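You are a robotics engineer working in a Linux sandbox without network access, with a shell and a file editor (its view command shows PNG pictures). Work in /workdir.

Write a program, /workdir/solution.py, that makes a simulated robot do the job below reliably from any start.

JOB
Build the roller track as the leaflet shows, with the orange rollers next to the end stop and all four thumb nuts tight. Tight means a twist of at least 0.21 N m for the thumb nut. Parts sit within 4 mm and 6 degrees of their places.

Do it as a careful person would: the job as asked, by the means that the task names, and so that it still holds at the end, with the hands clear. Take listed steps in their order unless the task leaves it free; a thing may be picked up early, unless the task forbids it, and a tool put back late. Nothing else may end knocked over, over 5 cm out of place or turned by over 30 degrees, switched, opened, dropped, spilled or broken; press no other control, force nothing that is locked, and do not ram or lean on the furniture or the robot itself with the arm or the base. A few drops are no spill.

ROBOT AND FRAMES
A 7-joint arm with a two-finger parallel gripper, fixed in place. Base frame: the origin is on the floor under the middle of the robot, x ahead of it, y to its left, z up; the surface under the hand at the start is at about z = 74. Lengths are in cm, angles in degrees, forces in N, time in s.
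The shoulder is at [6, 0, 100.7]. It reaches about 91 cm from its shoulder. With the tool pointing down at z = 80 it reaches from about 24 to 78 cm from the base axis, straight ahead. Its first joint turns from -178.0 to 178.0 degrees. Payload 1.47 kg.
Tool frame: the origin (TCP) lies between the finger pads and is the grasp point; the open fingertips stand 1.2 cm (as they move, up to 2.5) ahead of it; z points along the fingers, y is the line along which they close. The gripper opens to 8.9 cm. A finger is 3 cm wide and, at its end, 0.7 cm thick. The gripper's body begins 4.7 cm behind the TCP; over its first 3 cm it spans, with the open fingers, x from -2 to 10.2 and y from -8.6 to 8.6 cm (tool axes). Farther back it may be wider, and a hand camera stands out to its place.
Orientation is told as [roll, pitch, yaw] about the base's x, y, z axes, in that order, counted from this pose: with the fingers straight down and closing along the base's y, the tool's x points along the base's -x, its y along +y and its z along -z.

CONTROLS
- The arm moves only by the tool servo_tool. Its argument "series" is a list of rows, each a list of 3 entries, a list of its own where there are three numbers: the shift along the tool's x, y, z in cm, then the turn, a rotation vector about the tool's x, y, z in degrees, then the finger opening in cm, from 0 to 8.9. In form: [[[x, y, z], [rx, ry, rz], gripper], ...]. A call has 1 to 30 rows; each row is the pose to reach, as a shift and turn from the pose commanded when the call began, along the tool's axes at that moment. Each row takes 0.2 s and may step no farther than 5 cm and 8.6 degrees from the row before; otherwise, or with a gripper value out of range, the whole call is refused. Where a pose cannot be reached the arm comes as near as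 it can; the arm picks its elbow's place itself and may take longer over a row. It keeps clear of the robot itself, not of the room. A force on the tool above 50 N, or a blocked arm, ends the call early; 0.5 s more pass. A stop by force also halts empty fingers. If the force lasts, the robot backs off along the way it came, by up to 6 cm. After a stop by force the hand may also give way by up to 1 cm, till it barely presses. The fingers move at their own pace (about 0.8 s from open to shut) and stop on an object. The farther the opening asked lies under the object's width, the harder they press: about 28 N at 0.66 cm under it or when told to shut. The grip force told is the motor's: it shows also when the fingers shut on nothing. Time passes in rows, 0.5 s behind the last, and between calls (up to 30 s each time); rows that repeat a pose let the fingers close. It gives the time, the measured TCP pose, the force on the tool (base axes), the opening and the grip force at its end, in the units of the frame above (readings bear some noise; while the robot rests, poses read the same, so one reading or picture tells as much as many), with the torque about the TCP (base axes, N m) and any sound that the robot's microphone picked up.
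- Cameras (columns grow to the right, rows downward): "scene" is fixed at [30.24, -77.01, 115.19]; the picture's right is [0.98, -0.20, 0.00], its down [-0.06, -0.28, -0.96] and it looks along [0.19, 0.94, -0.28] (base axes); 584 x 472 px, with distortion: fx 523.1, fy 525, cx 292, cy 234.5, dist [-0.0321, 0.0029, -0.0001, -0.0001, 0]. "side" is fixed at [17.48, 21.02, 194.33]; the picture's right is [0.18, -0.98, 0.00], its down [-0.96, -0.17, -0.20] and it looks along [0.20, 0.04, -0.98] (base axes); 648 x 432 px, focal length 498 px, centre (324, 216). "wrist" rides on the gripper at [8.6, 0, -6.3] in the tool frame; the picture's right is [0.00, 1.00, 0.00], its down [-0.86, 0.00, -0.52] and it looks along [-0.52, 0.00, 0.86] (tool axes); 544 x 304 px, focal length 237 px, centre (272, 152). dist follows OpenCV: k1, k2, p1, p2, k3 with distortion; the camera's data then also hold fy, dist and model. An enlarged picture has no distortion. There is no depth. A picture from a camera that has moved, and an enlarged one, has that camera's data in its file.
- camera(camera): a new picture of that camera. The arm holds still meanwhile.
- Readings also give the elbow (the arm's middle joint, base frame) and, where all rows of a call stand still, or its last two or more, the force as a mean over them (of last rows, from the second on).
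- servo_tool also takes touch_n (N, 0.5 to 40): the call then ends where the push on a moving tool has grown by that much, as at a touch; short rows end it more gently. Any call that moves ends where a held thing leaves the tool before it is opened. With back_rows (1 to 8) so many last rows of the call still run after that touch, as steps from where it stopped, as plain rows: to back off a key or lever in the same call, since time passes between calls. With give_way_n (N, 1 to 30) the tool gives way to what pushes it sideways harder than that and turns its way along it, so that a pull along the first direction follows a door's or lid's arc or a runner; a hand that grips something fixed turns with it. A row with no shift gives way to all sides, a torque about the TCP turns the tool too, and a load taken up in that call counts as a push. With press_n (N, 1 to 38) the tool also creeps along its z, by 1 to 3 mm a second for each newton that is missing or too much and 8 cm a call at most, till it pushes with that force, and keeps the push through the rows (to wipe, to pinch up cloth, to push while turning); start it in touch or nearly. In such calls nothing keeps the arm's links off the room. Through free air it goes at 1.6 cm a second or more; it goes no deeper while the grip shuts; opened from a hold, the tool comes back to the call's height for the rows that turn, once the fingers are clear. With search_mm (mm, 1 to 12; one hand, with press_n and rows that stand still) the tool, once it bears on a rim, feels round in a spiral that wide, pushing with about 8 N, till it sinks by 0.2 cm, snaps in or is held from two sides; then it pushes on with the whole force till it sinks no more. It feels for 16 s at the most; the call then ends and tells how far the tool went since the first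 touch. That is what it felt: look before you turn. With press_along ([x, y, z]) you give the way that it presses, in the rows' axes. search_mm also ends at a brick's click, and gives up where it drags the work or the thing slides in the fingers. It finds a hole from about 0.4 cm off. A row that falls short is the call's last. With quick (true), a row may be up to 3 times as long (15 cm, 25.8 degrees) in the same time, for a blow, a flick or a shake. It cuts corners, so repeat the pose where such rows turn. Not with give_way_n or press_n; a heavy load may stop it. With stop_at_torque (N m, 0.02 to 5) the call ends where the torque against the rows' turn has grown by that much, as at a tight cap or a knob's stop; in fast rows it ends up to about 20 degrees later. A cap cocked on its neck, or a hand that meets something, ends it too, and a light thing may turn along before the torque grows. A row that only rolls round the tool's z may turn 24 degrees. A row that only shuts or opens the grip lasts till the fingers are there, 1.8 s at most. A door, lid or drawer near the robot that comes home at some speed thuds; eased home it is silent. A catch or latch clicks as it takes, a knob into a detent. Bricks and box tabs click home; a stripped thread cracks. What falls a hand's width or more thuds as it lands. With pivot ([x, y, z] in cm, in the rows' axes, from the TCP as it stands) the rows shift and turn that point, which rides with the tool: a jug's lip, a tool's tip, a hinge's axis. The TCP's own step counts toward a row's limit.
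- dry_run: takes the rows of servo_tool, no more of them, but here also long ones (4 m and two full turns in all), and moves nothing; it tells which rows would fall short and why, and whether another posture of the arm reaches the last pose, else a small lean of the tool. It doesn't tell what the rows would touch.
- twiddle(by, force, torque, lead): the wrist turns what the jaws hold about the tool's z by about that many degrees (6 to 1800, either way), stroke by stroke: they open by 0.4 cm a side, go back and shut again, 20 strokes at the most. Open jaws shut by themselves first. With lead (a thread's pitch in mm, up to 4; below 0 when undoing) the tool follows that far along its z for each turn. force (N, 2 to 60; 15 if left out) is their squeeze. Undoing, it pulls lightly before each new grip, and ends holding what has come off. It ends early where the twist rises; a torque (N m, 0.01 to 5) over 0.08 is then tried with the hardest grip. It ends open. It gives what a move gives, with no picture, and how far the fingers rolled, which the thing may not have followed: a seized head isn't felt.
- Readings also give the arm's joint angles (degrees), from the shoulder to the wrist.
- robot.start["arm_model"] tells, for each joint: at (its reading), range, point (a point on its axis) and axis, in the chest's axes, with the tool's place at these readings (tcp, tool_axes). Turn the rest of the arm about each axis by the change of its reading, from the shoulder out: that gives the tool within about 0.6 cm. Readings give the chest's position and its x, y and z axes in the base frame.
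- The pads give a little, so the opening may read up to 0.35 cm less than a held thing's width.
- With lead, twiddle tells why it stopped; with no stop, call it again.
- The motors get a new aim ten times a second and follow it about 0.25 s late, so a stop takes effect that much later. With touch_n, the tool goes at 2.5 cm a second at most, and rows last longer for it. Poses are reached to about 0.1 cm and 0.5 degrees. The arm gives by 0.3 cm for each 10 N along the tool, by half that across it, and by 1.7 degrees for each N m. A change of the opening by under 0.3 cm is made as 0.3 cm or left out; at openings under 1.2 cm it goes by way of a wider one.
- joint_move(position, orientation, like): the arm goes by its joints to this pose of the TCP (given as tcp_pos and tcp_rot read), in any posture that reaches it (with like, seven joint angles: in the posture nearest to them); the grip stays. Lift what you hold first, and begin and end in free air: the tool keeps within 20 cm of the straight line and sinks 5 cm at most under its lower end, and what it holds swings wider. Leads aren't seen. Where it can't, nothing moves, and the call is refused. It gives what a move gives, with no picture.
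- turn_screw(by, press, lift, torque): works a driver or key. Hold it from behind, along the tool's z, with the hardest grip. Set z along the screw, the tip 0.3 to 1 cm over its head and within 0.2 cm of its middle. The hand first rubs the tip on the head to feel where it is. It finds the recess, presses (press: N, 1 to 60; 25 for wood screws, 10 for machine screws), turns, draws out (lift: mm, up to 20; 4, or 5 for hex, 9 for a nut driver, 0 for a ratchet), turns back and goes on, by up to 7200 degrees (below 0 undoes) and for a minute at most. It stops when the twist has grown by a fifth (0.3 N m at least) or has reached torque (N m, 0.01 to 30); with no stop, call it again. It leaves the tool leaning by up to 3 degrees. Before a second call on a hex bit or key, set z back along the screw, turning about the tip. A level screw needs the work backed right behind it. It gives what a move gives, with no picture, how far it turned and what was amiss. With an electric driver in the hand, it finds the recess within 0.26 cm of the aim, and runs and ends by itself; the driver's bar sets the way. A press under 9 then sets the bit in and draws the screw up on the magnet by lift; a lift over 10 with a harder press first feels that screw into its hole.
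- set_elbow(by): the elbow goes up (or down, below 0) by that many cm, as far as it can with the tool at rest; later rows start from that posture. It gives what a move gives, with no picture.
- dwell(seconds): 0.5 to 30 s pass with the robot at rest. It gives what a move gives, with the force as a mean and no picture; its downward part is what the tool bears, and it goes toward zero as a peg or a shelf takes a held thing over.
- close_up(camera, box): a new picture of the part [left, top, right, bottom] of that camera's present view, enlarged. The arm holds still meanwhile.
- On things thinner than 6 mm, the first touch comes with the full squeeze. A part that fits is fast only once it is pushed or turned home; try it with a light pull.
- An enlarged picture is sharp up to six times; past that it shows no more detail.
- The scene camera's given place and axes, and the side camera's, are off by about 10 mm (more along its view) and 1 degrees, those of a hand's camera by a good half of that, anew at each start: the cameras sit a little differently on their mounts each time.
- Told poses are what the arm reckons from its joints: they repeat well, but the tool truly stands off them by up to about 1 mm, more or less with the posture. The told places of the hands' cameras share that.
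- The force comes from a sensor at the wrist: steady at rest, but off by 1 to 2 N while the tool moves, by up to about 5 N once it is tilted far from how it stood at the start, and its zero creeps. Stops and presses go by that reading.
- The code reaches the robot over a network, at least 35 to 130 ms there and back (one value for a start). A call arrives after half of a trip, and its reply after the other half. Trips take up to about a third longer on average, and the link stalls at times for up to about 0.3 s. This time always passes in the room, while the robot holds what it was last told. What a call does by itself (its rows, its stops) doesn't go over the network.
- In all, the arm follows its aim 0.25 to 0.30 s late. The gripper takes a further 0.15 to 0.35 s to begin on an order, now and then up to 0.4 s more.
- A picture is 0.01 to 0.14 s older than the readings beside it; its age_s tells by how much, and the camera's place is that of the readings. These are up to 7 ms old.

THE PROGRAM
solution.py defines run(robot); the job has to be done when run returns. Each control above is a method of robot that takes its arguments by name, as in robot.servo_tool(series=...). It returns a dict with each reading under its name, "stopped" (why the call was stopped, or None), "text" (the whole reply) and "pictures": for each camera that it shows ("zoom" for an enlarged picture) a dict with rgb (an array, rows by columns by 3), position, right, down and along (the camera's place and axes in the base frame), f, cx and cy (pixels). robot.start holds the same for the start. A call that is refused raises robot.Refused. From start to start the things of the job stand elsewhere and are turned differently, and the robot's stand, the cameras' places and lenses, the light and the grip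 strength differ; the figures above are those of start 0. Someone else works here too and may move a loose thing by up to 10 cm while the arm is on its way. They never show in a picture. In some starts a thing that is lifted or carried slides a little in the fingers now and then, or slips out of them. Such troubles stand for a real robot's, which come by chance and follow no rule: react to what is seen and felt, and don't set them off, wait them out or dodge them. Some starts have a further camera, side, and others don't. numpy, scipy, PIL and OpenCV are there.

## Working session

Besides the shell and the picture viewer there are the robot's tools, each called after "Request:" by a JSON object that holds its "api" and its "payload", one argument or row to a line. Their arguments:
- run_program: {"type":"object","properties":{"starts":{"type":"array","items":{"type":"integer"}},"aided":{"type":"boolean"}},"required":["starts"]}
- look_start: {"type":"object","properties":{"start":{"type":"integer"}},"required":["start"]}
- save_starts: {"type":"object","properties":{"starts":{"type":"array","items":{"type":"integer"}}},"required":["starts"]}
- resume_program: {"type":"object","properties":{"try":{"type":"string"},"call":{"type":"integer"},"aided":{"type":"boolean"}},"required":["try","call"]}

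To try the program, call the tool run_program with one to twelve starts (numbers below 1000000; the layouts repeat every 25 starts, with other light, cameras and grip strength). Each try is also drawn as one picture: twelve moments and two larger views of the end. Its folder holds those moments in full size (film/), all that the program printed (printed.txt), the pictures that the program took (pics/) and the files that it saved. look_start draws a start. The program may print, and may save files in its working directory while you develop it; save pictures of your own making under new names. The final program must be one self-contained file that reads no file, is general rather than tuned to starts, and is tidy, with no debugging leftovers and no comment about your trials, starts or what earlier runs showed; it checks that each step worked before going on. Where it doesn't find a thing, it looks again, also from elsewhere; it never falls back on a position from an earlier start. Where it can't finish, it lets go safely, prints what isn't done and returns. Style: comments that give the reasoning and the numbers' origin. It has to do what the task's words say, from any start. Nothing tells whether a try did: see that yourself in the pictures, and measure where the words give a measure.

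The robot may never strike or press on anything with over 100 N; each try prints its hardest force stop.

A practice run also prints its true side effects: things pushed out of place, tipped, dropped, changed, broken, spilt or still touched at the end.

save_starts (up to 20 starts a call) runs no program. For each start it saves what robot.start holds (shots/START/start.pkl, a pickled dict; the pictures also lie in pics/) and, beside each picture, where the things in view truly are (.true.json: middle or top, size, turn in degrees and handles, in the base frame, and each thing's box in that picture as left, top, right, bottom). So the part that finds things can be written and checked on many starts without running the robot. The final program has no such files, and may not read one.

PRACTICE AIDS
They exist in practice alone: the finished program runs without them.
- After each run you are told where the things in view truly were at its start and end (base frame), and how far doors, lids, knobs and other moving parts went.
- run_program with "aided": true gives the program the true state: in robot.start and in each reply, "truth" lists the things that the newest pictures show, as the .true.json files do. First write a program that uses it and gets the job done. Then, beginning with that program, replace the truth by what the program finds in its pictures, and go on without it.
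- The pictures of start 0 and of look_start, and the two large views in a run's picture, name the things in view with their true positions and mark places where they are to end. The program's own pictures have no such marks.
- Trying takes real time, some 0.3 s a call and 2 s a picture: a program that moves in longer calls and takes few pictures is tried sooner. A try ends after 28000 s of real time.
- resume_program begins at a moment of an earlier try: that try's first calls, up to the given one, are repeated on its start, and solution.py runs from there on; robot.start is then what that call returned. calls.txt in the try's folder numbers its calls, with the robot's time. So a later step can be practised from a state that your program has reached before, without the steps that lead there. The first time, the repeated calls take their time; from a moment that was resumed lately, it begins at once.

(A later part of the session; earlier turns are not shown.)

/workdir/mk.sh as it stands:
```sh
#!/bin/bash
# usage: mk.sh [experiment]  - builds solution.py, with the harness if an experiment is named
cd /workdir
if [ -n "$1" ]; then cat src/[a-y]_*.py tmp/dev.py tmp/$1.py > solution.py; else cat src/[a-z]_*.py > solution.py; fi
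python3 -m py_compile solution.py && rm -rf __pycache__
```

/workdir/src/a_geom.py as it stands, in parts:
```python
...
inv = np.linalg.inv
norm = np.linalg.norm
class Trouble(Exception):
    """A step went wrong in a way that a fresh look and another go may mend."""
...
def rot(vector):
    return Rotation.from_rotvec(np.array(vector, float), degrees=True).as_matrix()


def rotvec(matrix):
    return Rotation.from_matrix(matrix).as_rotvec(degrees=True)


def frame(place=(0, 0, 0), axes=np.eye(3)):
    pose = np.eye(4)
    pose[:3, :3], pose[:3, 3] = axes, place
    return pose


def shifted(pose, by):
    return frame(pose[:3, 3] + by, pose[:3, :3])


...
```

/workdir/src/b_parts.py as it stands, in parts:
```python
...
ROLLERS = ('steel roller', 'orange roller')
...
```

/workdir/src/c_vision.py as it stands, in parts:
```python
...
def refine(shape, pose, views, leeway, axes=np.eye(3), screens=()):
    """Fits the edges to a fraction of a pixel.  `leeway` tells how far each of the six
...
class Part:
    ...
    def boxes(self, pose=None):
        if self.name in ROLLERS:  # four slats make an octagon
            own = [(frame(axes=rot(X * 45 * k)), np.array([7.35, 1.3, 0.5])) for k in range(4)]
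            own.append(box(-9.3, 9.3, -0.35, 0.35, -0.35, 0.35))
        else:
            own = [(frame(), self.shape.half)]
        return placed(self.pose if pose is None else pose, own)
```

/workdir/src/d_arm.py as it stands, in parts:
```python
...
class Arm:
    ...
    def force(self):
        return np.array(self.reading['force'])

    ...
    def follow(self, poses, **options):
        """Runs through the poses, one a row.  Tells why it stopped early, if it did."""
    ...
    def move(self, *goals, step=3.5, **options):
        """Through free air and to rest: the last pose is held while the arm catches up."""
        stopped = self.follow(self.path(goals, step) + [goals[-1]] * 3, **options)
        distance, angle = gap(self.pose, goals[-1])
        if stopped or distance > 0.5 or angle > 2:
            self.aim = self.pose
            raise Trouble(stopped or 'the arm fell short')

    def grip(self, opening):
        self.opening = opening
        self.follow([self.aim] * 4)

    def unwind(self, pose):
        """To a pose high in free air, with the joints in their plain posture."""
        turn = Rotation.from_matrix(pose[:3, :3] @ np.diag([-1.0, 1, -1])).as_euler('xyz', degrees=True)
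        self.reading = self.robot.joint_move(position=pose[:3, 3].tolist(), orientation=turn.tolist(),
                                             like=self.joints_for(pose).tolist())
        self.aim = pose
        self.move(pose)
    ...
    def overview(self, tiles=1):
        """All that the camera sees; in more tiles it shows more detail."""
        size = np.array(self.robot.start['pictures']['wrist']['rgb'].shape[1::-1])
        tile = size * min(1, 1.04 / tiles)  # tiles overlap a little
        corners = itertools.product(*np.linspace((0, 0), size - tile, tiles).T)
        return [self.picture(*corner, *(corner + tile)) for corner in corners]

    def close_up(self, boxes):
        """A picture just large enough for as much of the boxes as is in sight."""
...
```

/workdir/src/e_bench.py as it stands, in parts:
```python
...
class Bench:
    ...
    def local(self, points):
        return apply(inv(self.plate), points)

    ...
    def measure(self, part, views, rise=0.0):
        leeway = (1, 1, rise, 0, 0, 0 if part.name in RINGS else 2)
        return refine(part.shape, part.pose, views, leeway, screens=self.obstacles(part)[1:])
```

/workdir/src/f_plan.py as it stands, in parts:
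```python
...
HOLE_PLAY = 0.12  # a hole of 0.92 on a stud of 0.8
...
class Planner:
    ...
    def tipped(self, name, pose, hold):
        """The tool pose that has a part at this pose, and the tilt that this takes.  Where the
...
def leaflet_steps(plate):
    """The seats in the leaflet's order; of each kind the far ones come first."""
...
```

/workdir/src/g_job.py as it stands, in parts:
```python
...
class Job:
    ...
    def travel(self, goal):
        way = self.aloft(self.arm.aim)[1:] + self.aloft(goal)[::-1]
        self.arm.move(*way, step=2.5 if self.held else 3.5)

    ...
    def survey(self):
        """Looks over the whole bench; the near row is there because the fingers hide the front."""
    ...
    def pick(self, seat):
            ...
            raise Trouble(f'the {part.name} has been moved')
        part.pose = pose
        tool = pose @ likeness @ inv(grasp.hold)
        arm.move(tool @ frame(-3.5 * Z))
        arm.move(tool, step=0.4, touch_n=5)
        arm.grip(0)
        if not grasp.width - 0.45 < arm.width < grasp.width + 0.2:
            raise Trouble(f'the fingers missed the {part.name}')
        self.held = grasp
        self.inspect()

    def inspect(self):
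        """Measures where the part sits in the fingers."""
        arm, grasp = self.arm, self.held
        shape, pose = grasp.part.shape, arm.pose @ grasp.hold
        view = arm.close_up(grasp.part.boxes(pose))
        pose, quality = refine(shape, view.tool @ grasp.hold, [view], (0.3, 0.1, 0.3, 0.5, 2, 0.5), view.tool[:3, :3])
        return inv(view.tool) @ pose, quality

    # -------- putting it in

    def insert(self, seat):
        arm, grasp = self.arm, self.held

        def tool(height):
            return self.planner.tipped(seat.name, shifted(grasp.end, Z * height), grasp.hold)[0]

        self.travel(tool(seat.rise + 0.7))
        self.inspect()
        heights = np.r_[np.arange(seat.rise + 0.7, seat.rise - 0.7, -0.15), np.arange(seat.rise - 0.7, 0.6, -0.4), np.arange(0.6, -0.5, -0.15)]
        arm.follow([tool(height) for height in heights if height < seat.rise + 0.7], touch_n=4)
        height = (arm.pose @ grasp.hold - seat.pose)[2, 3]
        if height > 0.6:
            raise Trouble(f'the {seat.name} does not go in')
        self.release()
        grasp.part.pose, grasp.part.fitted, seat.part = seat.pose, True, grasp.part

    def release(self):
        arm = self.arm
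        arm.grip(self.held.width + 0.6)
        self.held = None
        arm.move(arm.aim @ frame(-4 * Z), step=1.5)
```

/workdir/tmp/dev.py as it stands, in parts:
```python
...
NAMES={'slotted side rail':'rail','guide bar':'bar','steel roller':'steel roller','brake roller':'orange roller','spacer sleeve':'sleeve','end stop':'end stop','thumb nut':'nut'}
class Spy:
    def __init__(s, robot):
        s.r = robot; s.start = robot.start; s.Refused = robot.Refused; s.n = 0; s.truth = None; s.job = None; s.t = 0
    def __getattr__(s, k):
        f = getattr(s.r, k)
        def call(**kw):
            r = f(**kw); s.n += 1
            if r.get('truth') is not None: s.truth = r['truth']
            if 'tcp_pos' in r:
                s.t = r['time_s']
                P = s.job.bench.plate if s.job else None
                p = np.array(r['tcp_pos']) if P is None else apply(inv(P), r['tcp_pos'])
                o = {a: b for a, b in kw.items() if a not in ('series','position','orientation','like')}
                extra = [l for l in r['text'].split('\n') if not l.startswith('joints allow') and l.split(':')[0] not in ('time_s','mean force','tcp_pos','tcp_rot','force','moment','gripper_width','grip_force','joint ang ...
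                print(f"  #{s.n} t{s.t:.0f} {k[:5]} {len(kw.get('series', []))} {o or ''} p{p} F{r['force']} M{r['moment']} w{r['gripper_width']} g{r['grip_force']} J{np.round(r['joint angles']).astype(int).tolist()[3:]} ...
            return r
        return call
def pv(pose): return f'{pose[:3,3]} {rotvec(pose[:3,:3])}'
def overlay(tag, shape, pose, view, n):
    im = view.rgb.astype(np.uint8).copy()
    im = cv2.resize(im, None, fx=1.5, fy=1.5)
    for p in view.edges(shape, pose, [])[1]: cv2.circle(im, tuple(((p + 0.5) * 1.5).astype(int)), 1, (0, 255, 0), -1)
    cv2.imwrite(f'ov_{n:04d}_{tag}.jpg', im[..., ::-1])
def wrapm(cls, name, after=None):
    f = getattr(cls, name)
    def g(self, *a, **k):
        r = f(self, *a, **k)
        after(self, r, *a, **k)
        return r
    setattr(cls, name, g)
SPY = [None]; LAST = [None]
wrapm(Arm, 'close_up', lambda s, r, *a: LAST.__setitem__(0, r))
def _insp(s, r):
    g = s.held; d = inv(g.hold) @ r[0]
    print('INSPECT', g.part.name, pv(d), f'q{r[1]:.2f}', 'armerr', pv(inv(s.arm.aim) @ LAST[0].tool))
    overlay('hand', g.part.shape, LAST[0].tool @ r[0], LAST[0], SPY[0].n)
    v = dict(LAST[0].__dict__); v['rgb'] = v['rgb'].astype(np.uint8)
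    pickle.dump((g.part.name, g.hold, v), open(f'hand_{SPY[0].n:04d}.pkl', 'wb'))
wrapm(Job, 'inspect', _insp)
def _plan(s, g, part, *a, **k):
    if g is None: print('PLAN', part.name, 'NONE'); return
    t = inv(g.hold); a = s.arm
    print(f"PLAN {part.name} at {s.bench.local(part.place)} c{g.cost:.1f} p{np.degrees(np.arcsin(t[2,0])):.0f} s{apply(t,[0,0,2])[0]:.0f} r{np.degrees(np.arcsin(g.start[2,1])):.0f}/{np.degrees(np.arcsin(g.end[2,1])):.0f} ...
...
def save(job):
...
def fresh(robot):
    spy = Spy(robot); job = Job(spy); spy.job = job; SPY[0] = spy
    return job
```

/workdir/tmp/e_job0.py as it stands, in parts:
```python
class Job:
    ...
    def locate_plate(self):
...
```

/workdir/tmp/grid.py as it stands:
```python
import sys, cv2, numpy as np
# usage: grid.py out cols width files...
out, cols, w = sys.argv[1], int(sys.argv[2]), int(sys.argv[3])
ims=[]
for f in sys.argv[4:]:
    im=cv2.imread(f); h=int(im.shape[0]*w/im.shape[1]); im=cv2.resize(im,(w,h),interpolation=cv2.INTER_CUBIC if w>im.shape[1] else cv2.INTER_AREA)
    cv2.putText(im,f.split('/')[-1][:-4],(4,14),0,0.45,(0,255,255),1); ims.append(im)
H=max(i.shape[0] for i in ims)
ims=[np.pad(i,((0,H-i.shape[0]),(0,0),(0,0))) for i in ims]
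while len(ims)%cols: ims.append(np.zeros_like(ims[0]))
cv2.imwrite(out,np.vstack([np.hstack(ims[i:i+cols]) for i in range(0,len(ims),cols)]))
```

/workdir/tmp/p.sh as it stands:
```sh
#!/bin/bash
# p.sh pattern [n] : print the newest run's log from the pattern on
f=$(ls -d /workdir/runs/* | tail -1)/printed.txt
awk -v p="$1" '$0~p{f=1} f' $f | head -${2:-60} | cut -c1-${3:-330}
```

```bash
cd /workdir && python3 - <<'EOF'
s=open('src/d_arm.py').read()
s=s.replace('''        if stopped or distance > 0.5 or angle > 2:
            self.aim = self.pose
            raise Trouble(stopped or 'the arm fell short')
''','''        if stopped or distance > 0.5 or angle > 2:
            self.aim = self.pose
            raise Trouble(stopped or 'the arm fell short')
        # Every stop shifts the commanded pose a little; at rest the readings show where it is.
        error = inv(self.aim) @ self.pose
        self.aim = self.aim @ frame(0.6 * error[:3, 3], rot(0.6 * rotvec(error[:3, :3])))

    def feel(self, force, **options):
        """Presses straight down with this force."""
        down = (-Z @ self.aim[:3, :3]).tolist()
        stopped = self.follow([self.aim] * 5, press_n=force, press_along=down, **options)
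        self.aim = self.pose
        return stopped
''')
open('src/d_arm.py','w').write(s)

s=open('src/g_job.py').read()
s=s[:s.index("        self.held = grasp\n")]+'''        self.held = grasp
        grasp.bias = inv(self.inspect()) @ grasp.hold

    def inspect(self):
        """Where the camera sees the part in the fingers."""
        arm, grasp = self.arm, self.held
        view = arm.close_up(grasp.part.boxes(arm.pose @ grasp.hold))
        pose, quality = refine(grasp.part.shape, view.tool @ grasp.hold, [view],
                               (0.3, 0.1, 0.3, 0.5, 2, 0.5), view.tool[:3, :3])
        self.quality = quality
        return inv(view.tool) @ pose

    # -------- putting it in

    def tool_over(self, seat, height):
        return self.planner.tipped(seat.name, shifted(self.held.end, Z * height), self.held.hold)

    def height_over(self, seat):
        return (self.arm.pose @ self.held.hold - seat.pose)[2, 3]

    def lower(self, seat):
        """Down the planned line; where the part catches, the hand feels its way on."""
        arm, half = self.arm, self.held.part.shape.half[2]
        line = []
        for height in np.arange(seat.rise + 0.4, -0.5, -0.2):
            tool, tilt = self.tool_over(seat, height)
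            if min(seat.rise - height, 2 * half) * np.tan(np.radians(tilt)) > HOLE_PLAY:
                break
            line.append((height, tool))
        lowest, aside = max(line[-1][0], 0), np.zeros(3)
        for _ in range(5):
            before = self.height_over(seat)
            arm.follow([shifted(tool, aside) for height, tool in line if height < before] + [shifted(line[-1][1], aside)] * 2, touch_n=5)
            if self.height_over(seat) > lowest + 0.2:
                arm.feel(9, search_mm=4)
            if self.height_over(seat) < lowest + 0.2:
                return True
            if self.height_over(seat) > before - 0.2:
                break
            aside = (arm.pose - self.tool_over(seat, self.height_over(seat))[0])[:3, 3] * [1, 1, 0]
        return False

    def insert(self, seat):
        arm, grasp = self.arm, self.held
        self.travel(self.tool_over(seat, seat.rise + 0.7)[0])
        self.inspect()
        arm.move(self.tool_over(seat, seat.rise + 0.5)[0])
        if not self.lower(seat):
            raise Trouble(f'the {seat.name} does not go in')
        self.release()
        grasp.part.pose, grasp.part.fitted, seat.part = seat.pose, True, grasp.part
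        self.check(seat)

    def check(self, seat):
        part = seat.part
        return self.bench.measure(part, [self.arm.close_up(part.boxes())], 1)

    def release(self):
        arm = self.arm
        arm.grip(self.held.width + 0.6)
        self.held = None
        arm.move(arm.aim @ frame(-4 * Z), step=1.5)
'''
open('src/g_job.py','w').write(s)

s=open('tmp/dev.py').read()
s=s.replace("class Spy:","""import builtins
LOG = open('log.txt', 'w')
def print(*a): builtins.print(*a, file=LOG, flush=True)
def say(*a): print(*a); builtins.print(*a)
class Spy:""")
old=s[s.index("def _insp"):s.index("def _plan")]
s=s.replace(old,'''def true_of(name, place):
    T = [t for t in (SPY[0].truth or []) if NAMES.get(t['name']) == name]
    if not T: return ''
    t = min(T, key=lambda t: norm(np.array(t['centre']) - place))
    return f"TRUE{np.array(t['centre']) - place} yaw{t['yaw']} tilt{t['tilt']}"
def _insp(s, r):
    g = s.held; d = inv(g.hold) @ r
    print('INSPECT', g.part.name, pv(d), f'q{s.quality:.2f}', 'armerr', pv(inv(s.arm.aim) @ LAST[0].tool), true_of(g.part.name, (LAST[0].tool @ g.hold)[:3,3]))
    overlay('hand', g.part.shape, LAST[0].tool @ r, LAST[0], SPY[0].n)
    v = dict(LAST[0].__dict__); v['rgb'] = v['rgb'].astype(np.uint8)
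    pickle.dump((g.part.name, g.hold, v), open(f'hand_{SPY[0].n:04d}.pkl', 'wb'))
wrapm(Job, 'inspect', _insp)
def _check(s, r, seat):
    print('CHECK', seat.name, pv(inv(seat.pose) @ r[0]), f'q{r[1]:.2f}', true_of(seat.name, seat.pose[:3,3]))
    overlay('seat', seat.part.shape, r[0], LAST[0], SPY[0].n)
wrapm(Job, 'check', _check)
wrapm(Job, 'lower', lambda s, r, seat: print('LOWER', r, f'h{s.height_over(seat):.2f}', (inv(seat.pose) @ s.arm.pose @ s.held.hold)[:2,3]))
''')
open('tmp/dev.py','w').write(s)
EOF
cat > tmp/x1.py <<'EOF'
def run(robot):
    job = fresh(robot)
    job.bench.locate_plate()
    job.survey()
    job.bench.tray=[(shifted(p.pose,-Z*1.75),np.array([6.7,2.7,0.4])) for p in job.bench.parts if p.name in ROLLERS]
    say(len(job.bench.parts))
    for k,seat in enumerate(leaflet_steps(job.bench.plate)[:15]):
        save(job)
        print('====', k, seat.name, job.bench.local(seat.pose[:3,3]))
        for attempt in range(3):
            try:
                job.pick(seat)
                job.insert(seat)
                break
            except Trouble as e:
                say(k, SPY[0].n, e)
                if job.held or attempt==2: job.arm.overview(); return
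                job.arm.opening=4; job.arm.move(job.arm.aim@frame(-3*Z))
    save(job)
EOF
sed -i 's/printed.txt/log.txt/; s/f=$(ls -d \/workdir\/runs\/\* | tail -1)/f=$(ls -d \/workdir\/runs\/*${S:+_start$S} | tail -1)/' tmp/p.sh; ./mk.sh x1
```

```text
(no output)
```

Request:
{"api": "run_program", "payload": {
  "starts": [10,3,9,2],
  "aided": true
}}

```text
start 10: the program ran to its end; ended at 224 s after 114 calls; force stops 0; side effects: none; picture: runs/012_start10/film.png
truly, at the start (base frame, cm): slotted side rail middle [56.8, 26.7, 75.8], turned 1.0 degrees; guide bar middle [52.5, 40.2, 74.8], turned 0.0 degrees; slotted side rail middle [56.9, 33.9, 75.8], turned -7.0 degrees; guide bar middle [49.1, 54.6, 74.8], turned 39.0 degrees; steel roller middle [37.0, -30.4, 76.2], turned 0.0 degrees; steel roller middle [47.8, -29.2, 76.2], turned 0.0 degrees; steel roller middle [53.1, -28.6, 76.2], turned 0.0 degrees; steel roller middle [63.9, -27.4, 76.2], turned 0.0 degrees; brake roller middle [42.4, -29.8, 76.2], turned 0.0 degrees; brake roller middle [58.5, -28.0, 76.2], turned 0.0 degrees; spacer sleeve middle [40.6, 9.4, 75.5], turned -91.0 degrees; spacer sleeve middle [34.6, 7.1, 75.5], turned -53.0 degrees; spacer sleeve middle [52.8, -15.5, 75.5], turned 125.0 degrees; spacer sleeve middle [40.6, 4.3, 75.5], turned 139.0 degrees; end stop middle [42.4, -10.2, 77.1], turned -154.0 degrees; thumb nut middle [35.7, 27.5, 74.8], turned 156.0 degrees
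truly, at the end (base frame, cm): slotted side rail middle [66.9, 5.9, 76.6], turned 90.0 degrees; guide bar middle [52.5, 40.2, 74.8], turned 0.0 degrees; slotted side rail middle [49.9, 5.9, 76.6], turned 90.0 degrees; guide bar middle [49.1, 54.6, 74.8], turned 39.0 degrees; steel roller middle [37.0, -30.4, 76.2], turned 0.0 degrees; steel roller middle [47.8, -29.2, 76.2], turned 0.0 degrees; steel roller middle [53.1, -28.6, 76.2], turned 0.0 degrees; steel roller middle [63.9, -27.4, 76.2], turned 0.0 degrees; brake roller middle [42.4, -29.8, 76.2], turned 0.0 degrees; brake roller middle [58.5, -28.0, 76.2], turned 0.0 degrees; spacer sleeve middle [40.6, 9.4, 75.5], turned -91.0 degrees; spacer sleeve middle [34.6, 7.1, 75.5], turned -53.0 degrees; spacer sleeve middle [52.8, -15.5, 75.5], turned 125.0 degrees; spacer sleeve middle [40.6, 4.3, 75.5], turned 139.0 degrees; end stop middle [42.4, -10.2, 77.1], turned -154.0 degrees; thumb nut middle [35.7, 27.5, 74.8], turned 156.0 degrees
19
1 97 the arm fell short
1 105 the rail has been moved
1 113 the rail has been moved

start 3: the program crashed; ended at 40 s after 28 calls; force stops 0; side effects: none; picture: runs/012_start3/film.png
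truly, at the start (base frame, cm): slotted side rail middle [71.2, 29.6, 75.8], turned -1.0 degrees; guide bar middle [64.0, 40.4, 74.8], turned 0.0 degrees; slotted side rail middle [75.9, 34.7, 75.8], turned -179.0 degrees; guide bar middle [68.5, 51.9, 74.8], turned 28.0 degrees; steel roller middle [56.9, -33.2, 76.2], turned 0.0 degrees; steel roller middle [67.6, -31.7, 76.2], turned 0.0 degrees; steel roller middle [73.0, -31.0, 76.2], turned 0.0 degrees; steel roller middle [83.7, -29.5, 76.2], turned 0.0 degrees; brake roller middle [62.3, -32.4, 76.2], turned 0.0 degrees; brake roller middle [78.4, -30.2, 76.2], turned 0.0 degrees; spacer sleeve middle [48.1, -3.0, 75.5], turned -176.0 degrees; spacer sleeve middle [61.7, -15.6, 75.5], turned 156.0 degrees; spacer sleeve middle [59.9, 23.7, 75.5], turned 38.0 degrees; spacer sleeve middle [68.4, -14.5, 75.5], turned -103.0 degrees; end stop middle [55.3, -11.1, 77.1], turned 11.0 degrees; thumb nut middle [51.8, 23.1, 74.8], turned 15.0 degrees
truly, at the end (base frame, cm): slotted side rail middle [71.2, 29.6, 75.8], turned -1.0 degrees; guide bar middle [64.0, 40.4, 74.8], turned 0.0 degrees; slotted side rail middle [75.9, 34.7, 75.8], turned -179.0 degrees; guide bar middle [68.5, 51.9, 74.8], turned 28.0 degrees; steel roller middle [56.9, -33.2, 76.2], turned 0.0 degrees; steel roller middle [67.6, -31.7, 76.2], turned 0.0 degrees; steel roller middle [73.0, -31.0, 76.2], turned 0.0 degrees; steel roller middle [83.7, -29.5, 76.2], turned 0.0 degrees; brake roller middle [62.3, -32.4, 76.2], turned 0.0 degrees; brake roller middle [78.4, -30.2, 76.2], turned 0.0 degrees; spacer sleeve middle [48.1, -3.0, 75.5], turned -176.0 degrees; spacer sleeve middle [61.7, -15.6, 75.5], turned 156.0 degrees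; spacer sleeve middle [59.9, 23.7, 75.5], turned 38.0 degrees; spacer sleeve middle [68.4, -14.5, 75.5], turned -103.0 degrees; end stop middle [55.3, -11.1, 77.1], turned 11.0 degrees; thumb nut middle [51.8, 23.1, 74.8], turned 15.0 degrees
Traceback (most recent call last):
  File "solution.py", line 1189, in run
    job.bench.locate_plate()
    ~~~~~~~~~~~~~~~~~~~~~~^^
  File "solution.py", line 775, in locate_plate
    return self.calibrate(frame([*plate[:2, 3], self.level + PLATE_THICKNESS],
           ~~~~~~~~~~~~~~^^^^^^^^^^^^^^^^^^^^^^^^^^^^^^^^^^^^^^^^^^^^^^^^^^^^^
  File "solution.py", line 796, in calibrate
    raise Trouble('the views of the base plate disagree')
<run_path>.Trouble: the views of the base plate disagree

start 9: the program crashed; ended at 40 s after 28 calls; force stops 0; side effects: none; picture: runs/012_start9/film.png
truly, at the start (base frame, cm): slotted side rail middle [60.7, 12.1, 75.8], turned 1.0 degrees; guide bar middle [65.2, 43.5, 74.8], turned 13.0 degrees; slotted side rail middle [62.7, 19.6, 75.8], turned 0.0 degrees; guide bar middle [54.8, 32.6, 74.8], turned -179.0 degrees; steel roller middle [47.3, -43.0, 76.2], turned 0.0 degrees; steel roller middle [58.0, -42.5, 76.2], turned 0.0 degrees; steel roller middle [63.4, -42.2, 76.2], turned 0.0 degrees; steel roller middle [74.2, -41.7, 76.2], turned 0.0 degrees; brake roller middle [52.6, -42.8, 76.2], turned 0.0 degrees; brake roller middle [68.8, -41.9, 76.2], turned 0.0 degrees; spacer sleeve middle [46.1, -10.7, 75.5], turned -143.0 degrees; spacer sleeve middle [74.1, 26.4, 75.5], turned -170.0 degrees; spacer sleeve middle [58.1, -29.8, 75.5], turned 133.0 degrees; spacer sleeve middle [40.7, -6.0, 75.5], turned -50.0 degrees; end stop middle [43.8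, -21.1, 77.1], turned -174.0 degrees; thumb nut middle [40.7, 13.2, 74.8], turned 167.0 degrees
truly, at the end (base frame, cm): slotted side rail middle [60.7, 12.1, 75.8], turned 1.0 degrees; guide bar middle [65.2, 43.5, 74.8], turned 13.0 degrees; slotted side rail middle [62.7, 19.6, 75.8], turned 0.0 degrees; guide bar middle [54.8, 32.6, 74.8], turned -179.0 degrees; steel roller middle [47.3, -43.0, 76.2], turned 0.0 degrees; steel roller middle [58.0, -42.5, 76.2], turned 0.0 degrees; steel roller middle [63.4, -42.2, 76.2], turned 0.0 degrees; steel roller middle [74.2, -41.7, 76.2], turned 0.0 degrees; brake roller middle [52.6, -42.8, 76.2], turned 0.0 degrees; brake roller middle [68.8, -41.9, 76.2], turned 0.0 degrees; spacer sleeve middle [46.1, -10.7, 75.5], turned -143.0 degrees; spacer sleeve middle [74.1, 26.4, 75.5], turned -170.0 degrees; spacer sleeve middle [58.1, -29.8, 75.5], turned 133.0 degrees; spacer sleeve middle [40.7, -6.0, 75.5], turned -50.0 degrees; end stop middle [43.8, -21.1, 77.1], turned -174.0 degrees; thumb nut middle [40.7, 13.2, 74.8], turned 167.0 degrees
Traceback (most recent call last):
  File "solution.py", line 1189, in run
    job.bench.locate_plate()
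    ~~~~~~~~~~~~~~~~~~~~~~^^
  File "solution.py", line 775, in locate_plate
    return self.calibrate(frame([*plate[:2, 3], self.level + PLATE_THICKNESS],
           ~~~~~~~~~~~~~~^^^^^^^^^^^^^^^^^^^^^^^^^^^^^^^^^^^^^^^^^^^^^^^^^^^^^
  File "solution.py", line 796, in calibrate
    raise Trouble('the views of the base plate disagree')
<run_path>.Trouble: the views of the base plate disagree

start 2: the program ran to its end; ended at 671 s after 356 calls; force stops 0; side effects: none; picture: runs/012_start2/film.png
truly, at the start (base frame, cm): slotted side rail middle [63.1, 14.5, 75.8], turned 179.0 degrees; guide bar middle [62.5, 25.2, 74.8], turned 0.0 degrees; slotted side rail middle [63.3, 19.2, 75.8], turned 0.0 degrees; guide bar middle [58.5, 38.4, 74.8], turned 146.0 degrees; steel roller middle [49.4, -44.7, 76.2], turned 0.0 degrees; steel roller middle [60.2, -45.5, 76.2], turned 0.0 degrees; steel roller middle [65.6, -45.8, 76.2], turned 0.0 degrees; steel roller middle [76.4, -46.5, 76.2], turned 0.0 degrees; brake roller middle [54.8, -45.1, 76.2], turned 0.0 degrees; brake roller middle [71.0, -46.2, 76.2], turned 0.0 degrees; spacer sleeve middle [50.9, 7.5, 75.5], turned -76.0 degrees; spacer sleeve middle [42.7, -10.1, 75.5], turned 160.0 degrees; spacer sleeve middle [51.3, -26.2, 75.5], turned 17.0 degrees; spacer sleeve middle [54.9, -8.9, 75.5], turned 0.0 degrees; end stop middle [50.0, -31.8, 77.1], turned -91.0 degrees; thumb nut middle [53.4, -1.2, 74.8], turned -147.0 degrees
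truly, at the end (base frame, cm): slotted side rail middle [77.0, -9.0, 76.6], turned 90.0 degrees; guide bar middle [77.0, -9.0, 82.2], turned -90.0 degrees; slotted side rail middle [60.0, -9.0, 76.6], turned -90.0 degrees; guide bar middle [60.0, -9.0, 82.2], turned 90.0 degrees; steel roller middle [68.5, 2.5, 77.5], turned -90.0 degrees; steel roller middle [68.6, -2.1, 77.5], turned -90.0 degrees; steel roller middle [68.5, -6.7, 77.5], turned -90.0 degrees; steel roller middle [68.5, -11.3, 77.5], turned -90.0 degrees; brake roller middle [68.5, -15.9, 77.5], turned -90.0 degrees; brake roller middle [68.4, -20.5, 77.5], turned -90.0 degrees; spacer sleeve middle [77.0, -24.0, 79.9], turned -151.0 degrees; spacer sleeve middle [76.9, 6.0, 79.9], turned -125.0 degrees; spacer sleeve middle [60.0, -24.0, 79.9], turned 32.0 degrees; spacer sleeve middle [60.0, 6.0, 79.9], turned 16.0 degrees; end stop middle [68.5, -24.0, 77.9], turned -90.0 degrees; thumb nut middle [53.4, -1.2, 74.8], turned -147.0 degrees
19
2 103 the steel roller has been moved
6 186 the orange roller has been moved
```

```bash
cd /workdir; grep -E '^(====|PLAN|INSPECT|LOWER|CHECK|[0-9])|stopped' runs/012_start2/log.txt | sed -E 's/ armerr [^T]*/ /; s/the commanded pose.*//; s/the force on the tool changed by as much as was asked/touch/; s/J\[[^]]*\]//' | cut -c1-190
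```

```text
19
==== 0 rail [0.  8.5 1.8]
PLAN rail at [-23.48  -5.38   1.  ] c0.9 p5 s0 r0/0 sw-15/-83 o3.2
INSPECT rail [-0.08 -0.02  0.01] [-0.01 -0.16 -0.04] q0.98 TRUE[-0.19  0.1  -0.04] yaw180.0 tilt0
INSPECT rail [-0.08 -0.02  0.01] [-0.02 -0.23  0.  ] q1.00 TRUE[ 0.02  0.16 -0.01] yaw90.0 tilt1
  #74 t137 servo 26 {'touch_n': 5} p[-0.01  8.55  3.85] F[0.6, -0.5, 0.6] M[0.01, 0.02, 0.03] w2.01 g27.9  stopped in row 26: touch; 
LOWER True h0.02 [0.02 0.05]
CHECK rail [-0.04  0.06  0.04] [ 0.  0. -0.] q0.88 TRUE[0.01 0.09 0.02] yaw90.0 tilt0
==== 1 rail [ 0.  -8.5  1.8]
PLAN rail at [-28.17  -5.26   1.  ] c0.1 p-0 s0 r0/0 sw-19/-81 o3.2
INSPECT rail [-0.05 -0.02  0.05] [ 0.   -0.49  0.04] q0.94 TRUE[-0.1   0.03 -0.02] yaw0.0 tilt0
INSPECT rail [-0.06 -0.02  0.04] [-0.02 -0.27  0.02] q0.98 TRUE[-0.04  0.15 -0.01] yaw-90.0 tilt0
  #93 t178 servo 26 {'touch_n': 5} p[ 0.03 -8.51  3.7 ] F[0.4, -0.2, -1.4] M[0.04, 0.08, 0.0] w2.01 g28.2  stopped in row 26: touch; 
LOWER True h-0.00 [ 0.03 -0.01]
CHECK rail [0.   0.04 0.08] [ 0.   0.  -0.2] q0.94 TRUE[0.01 0.06 0.02] yaw-90.0 tilt0
==== 2 steel roller [-11.5   0.    2.9]
PLAN steel roller at [ 35.78 -19.01   1.35] c0.0 p-0 s0 r0/0 sw-48/-2 o3.9000000000000004
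2 103 the steel roller has been moved
PLAN steel roller at [ 35.78 -19.01   1.35] c0.0 p-0 s0 r0/0 sw-48/-2 o3.9000000000000004
INSPECT steel roller [-0.01 -0.03  0.31] [-0.   -0.82 -0.06] q0.80 TRUE[0.04 0.15 0.01] yaw-8.0 tilt90
INSPECT steel roller [-0.03 -0.02  0.22] [ 0.   -0.91 -0.24] q0.83 TRUE[-0.09  0.11 -0.02] yaw51.0 tilt90
LOWER True h-0.18 [-0.07  0.02]
CHECK steel roller [-0.01  0.    0.19] [ 0.    0.   -0.42] q0.62 TRUE[-0.01  0.07 -0.18] yaw-90.0 tilt90
==== 3 steel roller [-6.9 -0.   2.9]
PLAN steel roller at [36.49 -8.25  1.35] c0.5 p-0 s0 r0/0 sw-54/2 o3.9000000000000004
INSPECT steel roller [-0.   -0.03  0.27] [ 0.   -0.92 -0.15] q0.84 TRUE[-0.03  0.03  0.02] yaw-4.0 tilt90
INSPECT steel roller [-0.01 -0.01  0.24] [ 0.   -1.23 -0.27] q0.88 TRUE[-0.07  0.06 -0.01] yaw91.0 tilt90
  #139 t259 servo 17 {'touch_n': 5} p[-6.92  0.07  4.37] F[0.3, -0.3, 0.2] M[0.01, -0.07, -0.02] w2.71 g27.9  stopped in row 17: touch; 
LOWER True h-0.16 [0.07 0.02]
CHECK steel roller [ 0.06  0.07 -0.11] [0.   0.   0.07] q0.64 TRUE[ 0.1   0.07 -0.18] yaw-90.0 tilt90
==== 4 steel roller [-2.3  0.   2.9]
PLAN steel roller at [36.84 -2.84  1.35] c1.6 p15 s-0 r0/0 sw-57/6 o3.9000000000000004
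INSPECT steel roller [-0.18 -0.02  0.41] [ 0.    0.54 -0.15] q0.70 TRUE[-0.05  0.16  0.06] yaw176.0 tilt90
INSPECT steel roller [-0.01 -0.01  0.46] [ 0.02 -0.04 -0.27] q0.85 TRUE[-0.16  0.05  0.05] yaw-95.0 tilt90
LOWER True h-0.24 [0.08 0.03]
CHECK steel roller [-0.04  0.02 -0.13] [0.   0.   0.07] q0.66 TRUE[ 0.01  0.07 -0.18] yaw-90.0 tilt90
==== 5 steel roller [ 2.3 -0.   2.9]
PLAN steel roller at [37.55  7.92  1.35] c7.0 p15 s-4 r20/5 sw-68/10 o3.3000000000000003
INSPECT steel roller [ 0.23 -0.04  0.37] [ 0.   -0.3  -0.08] q0.81 TRUE[0.   0.14 0.08] yaw177.0 tilt90
INSPECT steel roller [ 0.24 -0.02  0.42] [ 0.01 -0.48 -0.15] q0.86 TRUE[-0.08  0.07  0.05] yaw-91.0 tilt90
LOWER True h-0.28 [ 0.02 -0.03]
CHECK steel roller [ 0.38 -0.04  0.39] [0.  0.  0.2] q0.90 TRUE[ 0.02  0.07 -0.18] yaw-90.0 tilt90
==== 6 orange roller [6.9 0.  2.9]
PLAN orange roller at [ 36.14 -13.66   1.35] c0.5 p-0 s0 r0/0 sw-51/14 o3.9000000000000004
6 186 the orange roller has been moved
PLAN orange roller at [ 36.14 -13.66   1.35] c0.5 p-0 s0 r0/0 sw-51/14 o3.9000000000000004
INSPECT orange roller [-0.01 -0.02  0.26] [-0.   -1.05  0.06] q0.91 TRUE[ 0.    0.06 -0.01] yaw-4.0 tilt90
INSPECT orange roller [-0.02 -0.03  0.26] [-0.   -0.85 -0.01] q0.83 TRUE[-0.03  0.03 -0.05] yaw-97.0 tilt90
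LOWER True h-0.18 [0.02 0.  ]
CHECK orange roller [ 0.04 -0.01  0.24] [0.   0.   0.22] q0.69 TRUE[ 0.02  0.07 -0.18] yaw-90.0 tilt90
==== 7 orange roller [11.5 -0.   2.9]
PLAN orange roller at [37.21  2.54  1.35] c3.7 p20 s-0 r10/0 sw-63/18 o3.9000000000000004
INSPECT orange roller [-0.06 -0.02  0.35] [0.   1.95 0.03] q0.83 TRUE[0.04 0.13 0.01] yaw-4.0 tilt90
INSPECT orange roller [-0.1  -0.02  0.45] [ 0.03  0.46 -0.29] q0.86 TRUE[-0.15  0.09 -0.05] yaw-93.0 tilt90
LOWER True h-0.21 [ 0.01 -0.  ]
CHECK orange roller [-0.01 -0.05  0.03] [ 0.    0.   -0.07] q0.82 TRUE[-0.07  0.07 -0.18] yaw-90.0 tilt90
==== 8 end stop [15.   0.   3.1]
PLAN end stop at [ 22.8  -18.49   2.3 ] c0.0 p-0 s0 r0/0 sw35/21 o2.8
INSPECT end stop [-0.14 -0.02 -0.11] [ 0.04 -0.13  0.17] q0.98 TRUE[-0.1  -0.    0.04] yaw-91.0 tilt0
INSPECT end stop [-0.14 -0.01 -0.14] [ 0.22 -0.37  0.08] q0.95 TRUE[-0.08  0.08  0.05] yaw-90.0 tilt1
  #239 t452 servo 20 {'touch_n': 5} p[14.97  0.06  6.76] F[0.5, -0.8, 0.4] M[0.08, 0.11, 0.0] w1.58 g27.9  stopped in row 20: touch; 
LOWER True h-0.04 [0.05 0.03]
CHECK end stop [-0.01 -0.01 -0.07] [0.   0.   0.18] q1.00 TRUE[0.04 0.07 0.02] yaw-90.0 tilt0
==== 9 sleeve [-15.    8.5   5.1]
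PLAN sleeve at [  1.13 -25.85   0.7 ] c0.3 p5 s0 r0/0 sw-60/-5 o3.2
INSPECT sleeve [-0.06 -0.02  0.04] [ 0.07 -0.46  0.  ] q0.96 TRUE[0.01 0.14 0.01] yaw160.0 tilt0
INSPECT sleeve [-0.05 -0.02  0.05] [ 0.01 -0.37  0.  ] q0.94 TRUE[-0.12  0.05  0.06] yaw-125.0 tilt0
LOWER True h-0.03 [-0.04 -0.02]
CHECK sleeve [-0.03 -0.02  0.05] [ 0.  0. -0.] q0.95 TRUE[-0.12  0.09  0.02] yaw-125.0 tilt0
==== 10 sleeve [15.   8.5  5.1]
PLAN sleeve at [-16.47 -17.62   0.7 ] c0.5 p10 s0 r0/0 sw51/4 o3.2
INSPECT sleeve [ 0.   -0.02 -0.06] [ 0.09 -0.15  0.  ] q0.99 TRUE[ 0.02  0.09 -0.09] yaw-76.0 tilt0
INSPECT sleeve [ 0.02 -0.02 -0.05] [ 0.16 -0.23  0.  ] q0.95 TRUE[-0.04  0.06 -0.03] yaw-151.0 tilt0
  #277 t525 servo 8 {'touch_n': 5} p[14.94  8.42  7.42] F[0.0, -0.4, 0.8] M[0.05, 0.05, 0.02] w2.01 g28.0  stopped in row 8: touch; 
LOWER True h0.08 [-0.03  0.04]
CHECK sleeve [0.04 0.1  0.04] [ 0.  0. -0.] q0.94 TRUE[0.04 0.09 0.02] yaw-151.0 tilt0
==== 11 sleeve [-15.   -8.5   5.1]
PLAN sleeve at [ -0.12 -13.63   0.7 ] c0.0 p-0 s0 r0/0 sw-5/-6 o3.2
INSPECT sleeve [-0.04 -0.02 -0.  ] [ 0.16  0.13 -0.  ] q0.93 TRUE[-0.04  0.05 -0.05] yaw1.0 tilt0
INSPECT sleeve [-0.03 -0.02  0.  ] [ 0.2   0.03 -0.  ] q0.96 TRUE[-0.11  0.08 -0.07] yaw16.0 tilt0
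  #296 t559 servo 8 {'touch_n': 5} p[-15.06  -8.48   7.12] F[-0.1, -0.9, 1.0] M[0.08, 0.0, 0.0] w1.91 g28.0  stopped in row 7: touch; 
LOWER True h0.02 [-0.06  0.02]
CHECK sleeve [-0.01  0.05  0.04] [ 0.  0. -0.] q1.00 TRUE[-0.02  0.06  0.02] yaw16.0 tilt0
==== 12 sleeve [15.  -8.5  5.1]
PLAN sleeve at [ 17.2  -17.14   0.7 ] c0.0 p-0 s0 r0/0 sw0/9 o3.2
INSPECT sleeve [-0.03 -0.02  0.01] [ 0.06 -0.26  0.  ] q0.97 TRUE[-0.06  0.08 -0.03] yaw17.0 tilt0
INSPECT sleeve [-0.01 -0.02  0.02] [ 0.07 -0.25  0.  ] q0.95 TRUE[-0.05  0.02 -0.09] yaw32.0 tilt0
  #314 t587 servo 30 {'touch_n': 5} p[14.94 -8.45 11.7 ] F[-0.2, -0.5, 0.9] M[0.02, 0.02, 0.0] w2.01 g27.4  stopped in row 15: touch; 
  #315 t592 servo 5 {'press_n': 9, 'press_along': [-0.0017453283658983088, -2.710505431213761e-20, 0.9999984769132877], 'search_mm': 4} p[14.96 -8.46  7.1 ] F[-0.2, -0.7, 1.0] M[0.06, 0.03, 
LOWER True h-0.00 [-0.04  0.04]
CHECK sleeve [-0.01  0.11  0.07] [ 0.  0. -0.] q1.00 TRUE[0.04 0.06 0.02] yaw32.0 tilt0
==== 13 bar [0.  8.5 7.4]
PLAN bar at [-34.16  -6.01   0.  ] c1.3 p15 s0 r0/0 sw-24/-83 o3.4000000000000004
INSPECT bar [ 0.   -0.03 -0.1 ] [ 0.01 -0.31 -0.04] q0.96 TRUE[-0.05  0.   -0.02] yaw0.0 tilt0
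INSPECT bar [ 0.   -0.02 -0.07] [ 0.01 -0.21 -0.05] q0.92 TRUE[ 0.01  0.09 -0.04] yaw-90.0 tilt0
  #333 t624 servo 24 {'touch_n': 5} p[-0.39  8.5  11.28] F[-0.1, -0.5, 0.8] M[0.04, 0.01, 0.0] w2.21 g28.4  stopped in row 15: touch; 
  #334 t630 servo 5 {'press_n': 9, 'press_along': [-0.2621891786408648, 0.001684270661362286, 0.9650150246685116], 'search_mm': 4} p[-0.55  8.53  9.68] F[-0.2, -1.7, 1.0] M[0.03, 0.01, 0.0] 
LOWER True h0.01 [-0.14  0.04]
CHECK bar [0.   0.03 0.13] [ 0.  0. -0.] q1.00 TRUE[0.01 0.09 0.02] yaw-90.0 tilt0
==== 14 bar [ 0.  -8.5  7.4]
PLAN bar at [-47.43 -10.08   0.  ] c0.6 p-0 s0 r0/0 sw-70/-81 o3.4000000000000004
INSPECT bar [ 0.   -0.02 -0.03] [ 0.   -0.27 -0.02] q0.96 TRUE[-0.14  0.09  0.  ] yaw146.0 tilt0
INSPECT bar [ 0.   -0.02 -0.02] [ 0.   -0.26 -0.02] q0.92 TRUE[-0.02  0.1  -0.03] yaw90.0 tilt1
  #353 t667 servo 24 {'touch_n': 5} p[-0.02 -8.47  9.33] F[0.1, -0.2, 0.8] M[-0.04, 0.05, -0.04] w2.21 g27.6  stopped in row 23: touch; 
LOWER True h-0.02 [-0.01  0.03]
CHECK bar [0.   0.06 0.05] [ 0.    0.   -0.07] q1.00 TRUE[0.01 0.06 0.02] yaw90.0 tilt0
```

```bash
cd /workdir && S=10 tmp/p.sh '==== 1' 18 260; cat runs/012_start3/log.txt | cut -c1-150
```

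```text
==== 1 rail [ 0.  -8.5  1.8]
  #78 t143 servo 22  p[-25.74  -4.98  26.35] F[0.1, 0.2, 0.3] M[-0.02, 0.02, 0.0] w3.17 g0.1 J[117, -77, 63, 46] 
PLAN rail at [-27.98  -1.58   1.  ] c0.2 p-0 s0 r0/0 sw-41/82 o3.2
  #83 t148 servo 19  p[-27.98  -1.54   6.83] F[0.2, 0.0, 0.3] M[0.01, 0.03, 0.01] w3.17 g0.0 J[86, -64, 76, 73] 
  #85 t150 servo 4  p[-28.02  -1.65   6.45] F[0.3, 0.0, 0.4] M[0.01, 0.04, 0.0] w3.17 g0.1 J[87, -64, 76, 73] 
  #86 t153 servo 12 {'touch_n': 5} p[-27.96  -1.58   2.92] F[0.1, 0.0, 0.3] M[0.02, 0.02, 0.0] w3.17 g0.1 J[87, -67, 73, 74] 
  #87 t155 servo 4  p[-28.01  -1.61   2.93] F[0.5, -0.2, 0.4] M[0.01, 0.04, 0.0] w2.02 g28.1 J[87, -67, 73, 74] 
INSPECT rail [ 0.08 -0.03  0.02] [ 0.05 -0.16  0.02] q1.00 armerr [-0.1  -0.03 -0.01] [-0.22  0.16  0.06] TRUE[ 0.06  0.01 -0.05] yaw-7.0 tilt0
  #89 t161 servo 28  p[-0.06 -8.54 14.35] F[0.3, 0.2, -1.8] M[-0.02, 0.05, 0.0] w2.02 g28.1 J[123, -68, 90, -35] 
INSPECT rail [ 0.08 -0.03 -0.2 ] [ 0.06 -0.22 -0.03] q0.97 armerr [-0.03 -0.06  0.  ] [-0.01 -0.08  0.1 ] TRUE[ 0.01  0.11 -0.26] yaw90.0 tilt0
  #91 t163 servo 4  p[-0.03 -8.52 14.1 ] F[0.3, 0.1, -1.8] M[-0.01, 0.04, 0.0] w2.02 g28.0 J[124, -69, 90, -35] 
  #92 t166 servo 30 {'touch_n': 5} p[ 0.   -8.49 12.15] F[0.2, 0.0, -1.8] M[0.02, 0.03, 0.02] w2.02 g27.7 J[124, -71, 89, -34] stopped in row 13: the force on the tool changed by as much as was asked; the commanded pose now lies on the row's line, as far along
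  #93 t178 servo 5 {'press_n': 9, 'press_along': [0.0017453283658983088, 0.0017453257076118658, 0.9999969538288953], 'search_mm': 4} p[-0.02 -8.49  4.12] F[0.4, -0.2, -1.8] M[0.03, 0.04, 0.04] w2.02 g28.0 J[127, -79, 81, -33] 
  #94 t180 servo 6 {'touch_n': 5} p[-0.02 -8.49  3.95] F[-0.2, -0.1, -1.5] M[0.04, 0.02, 0.06] w2.02 g28.2 J[127, -79, 81, -33] stopped in row 4: the force on the tool changed by as much as was asked; the commanded pose now lies on the row's line, as far along
  #95 t197 servo 5 {'press_n': 9, 'press_along': [0.0, 0.0017453283658983088, 0.9999984769132877], 'search_mm': 4} p[ 0.05 -8.65  3.81] F[14.4, 11.4, 2.2] M[-0.11, 0.03, 0.1] w2.02 g28.4 J[129, -78, 76, -33] the tool went since the first touch: [-0.19, -0.08, 
LOWER True h0.11 [ 0.05 -0.12]
  #96 t200 servo 4  p[ 0.05 -8.64  3.8 ] F[0.2, 0.4, 0.0] M[-0.04, 0.03, 0.01] w2.56 g0.2 J[129, -78, 76, -33] 
  #97 t202 servo 6  p[ 0.51 -8.99  7.33] F[6.5, 1.6, -3.4] M[0.03, -0.06, 0.05] w2.66 g2.7 J[129, -73, 79, -35] 
  #1 t2 servo 6  p[ 46.05  -5.13 116.01] F[0.1, -0.1, -0.2] M[0.01, 0.01, 0.0] w0.71 g0.1 J[96, 33, 105, 142] 
  #2 t5 joint 0  p[ 53.28   8.41 116.15] F[0.2, 0.2, -0.1] M[-0.01, 0.01, 0.0] w0.71 g0.1 J[119, 0, 52, 0] 
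  #3 t7 servo 4  p[ 53.26   8.4  116.18] F[0.2, 0.1, -0.1] M[-0.02, 0.01, 0.0] w0.71 g0.2 J[119, 0, 52, 0] 
  #5 t11 servo 11  p[ 73.09  19.86 101.23] F[-0.1, 0.1, -0.3] M[0.0, -0.04, 0.0] w0.71 g0.1 J[83, -2, 45, 1] 
  #8 t16 servo 16  p[71.65 -0.78 98.99] F[-0.5, 0.2, 0.1] M[-0.03, -0.06, -0.03] w0.71 g0.1 J[58, 12, 82, -111] 
  #11 t20 servo 10  p[74.16 15.16 91.77] F[0.0, -0.3, 0.0] M[0.05, 0.01, 0.01] w0.71 g0.2 J[55, -8, 73, -63] 
  #14 t24 servo 13  p[76.82 16.68 91.24] F[0.0, 0.2, 0.1] M[-0.03, 0.01, 0.0] w0.71 g0.1 J[48, 0, 70, 0] 
  #17 t28 servo 9  p[77.05 -4.02 91.27] F[0.1, -0.1, -0.1] M[0.01, 0.02, 0.0] w0.71 g0.1 J[58, 3, 66, -2] 
  #20 t32 servo 13  p[75.32 -2.92 91.69] F[0.0, 0.1, -0.1] M[-0.02, 0.0, 0.0] w0.71 g0.0 J[57, 12, 72, 61] 
  #23 t36 servo 10  p[71.15 12.37 98.98] F[0.2, -0.1, -0.4] M[-0.02, 0.02, -0.02] w0.71 g0.0 J[54, -7, 84, 108] 
  #26 t40 servo 16  p[ 73.24  -7.75 101.22] F[0.8, -0.1, -0.2] M[0.01, 0.09, 0.01] w0.71 g0.0 J[90, 6, 43, -3] 
```

```bash
cd /workdir && ls runs/012_start2/ov_* | tr '\n' ' ' | sed 's/runs\/012_start2\///g'; python3 tmp/grid.py tmp/g.png 2 900 runs/012_start2/ov_011[0-9]*_hand.jpg runs/012_start2/ov_01[5]*_hand.jpg runs/012_start2/ov_020*_seat.jpg runs/012_start2/ov_018*_seat.jpg 2>&1 | tail -1; ls runs/012_start2/pics | sed -n 1,3p
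```

```text
ov_0069_hand.jpg ov_0071_hand.jpg ov_0077_seat.jpg ov_0088_hand.jpg ov_0090_hand.jpg ov_0096_seat.jpg ov_0115_hand.jpg ov_0118_hand.jpg ov_0123_seat.jpg ov_0134_hand.jpg ov_0137_hand.jpg ov_0142_seat.jpg ov_0153_hand.jpg ov_0155_hand.jpg ov_0160_seat.jpg ov_0171_hand.jpg ov_0174_hand.jpg ov_0179_seat.jpg ov_0198_hand.jpg ov_0200_hand.jpg ov_0205_seat.jpg ov_0216_hand.jpg ov_0219_hand.jpg ov_0224_seat.jpg ov_0235_hand.jpg ov_0237_hand.jpg ov_0242_seat.jpg ov_0253_hand.jpg ov_0255_hand.jpg ov_0261_seat.jpg ov_0272_hand.jpg ov_0274_hand.jpg ov_0280_seat.jpg ov_0291_hand.jpg ov_0293_hand.jpg ov_0299_seat.jpg ov_0310_hand.jpg ov_0312_hand.jpg ov_0318_seat.jpg ov_0329_hand.jpg ov_0331_hand.jpg ov_0337_seat.jpg ov_0348_hand.jpg ov_0351_hand.jpg ov_0356_seat.jpg AttributeError: 'NoneType' object has no attribute 'shape'
000_scene.json
000_scene.png
000_side.json
```

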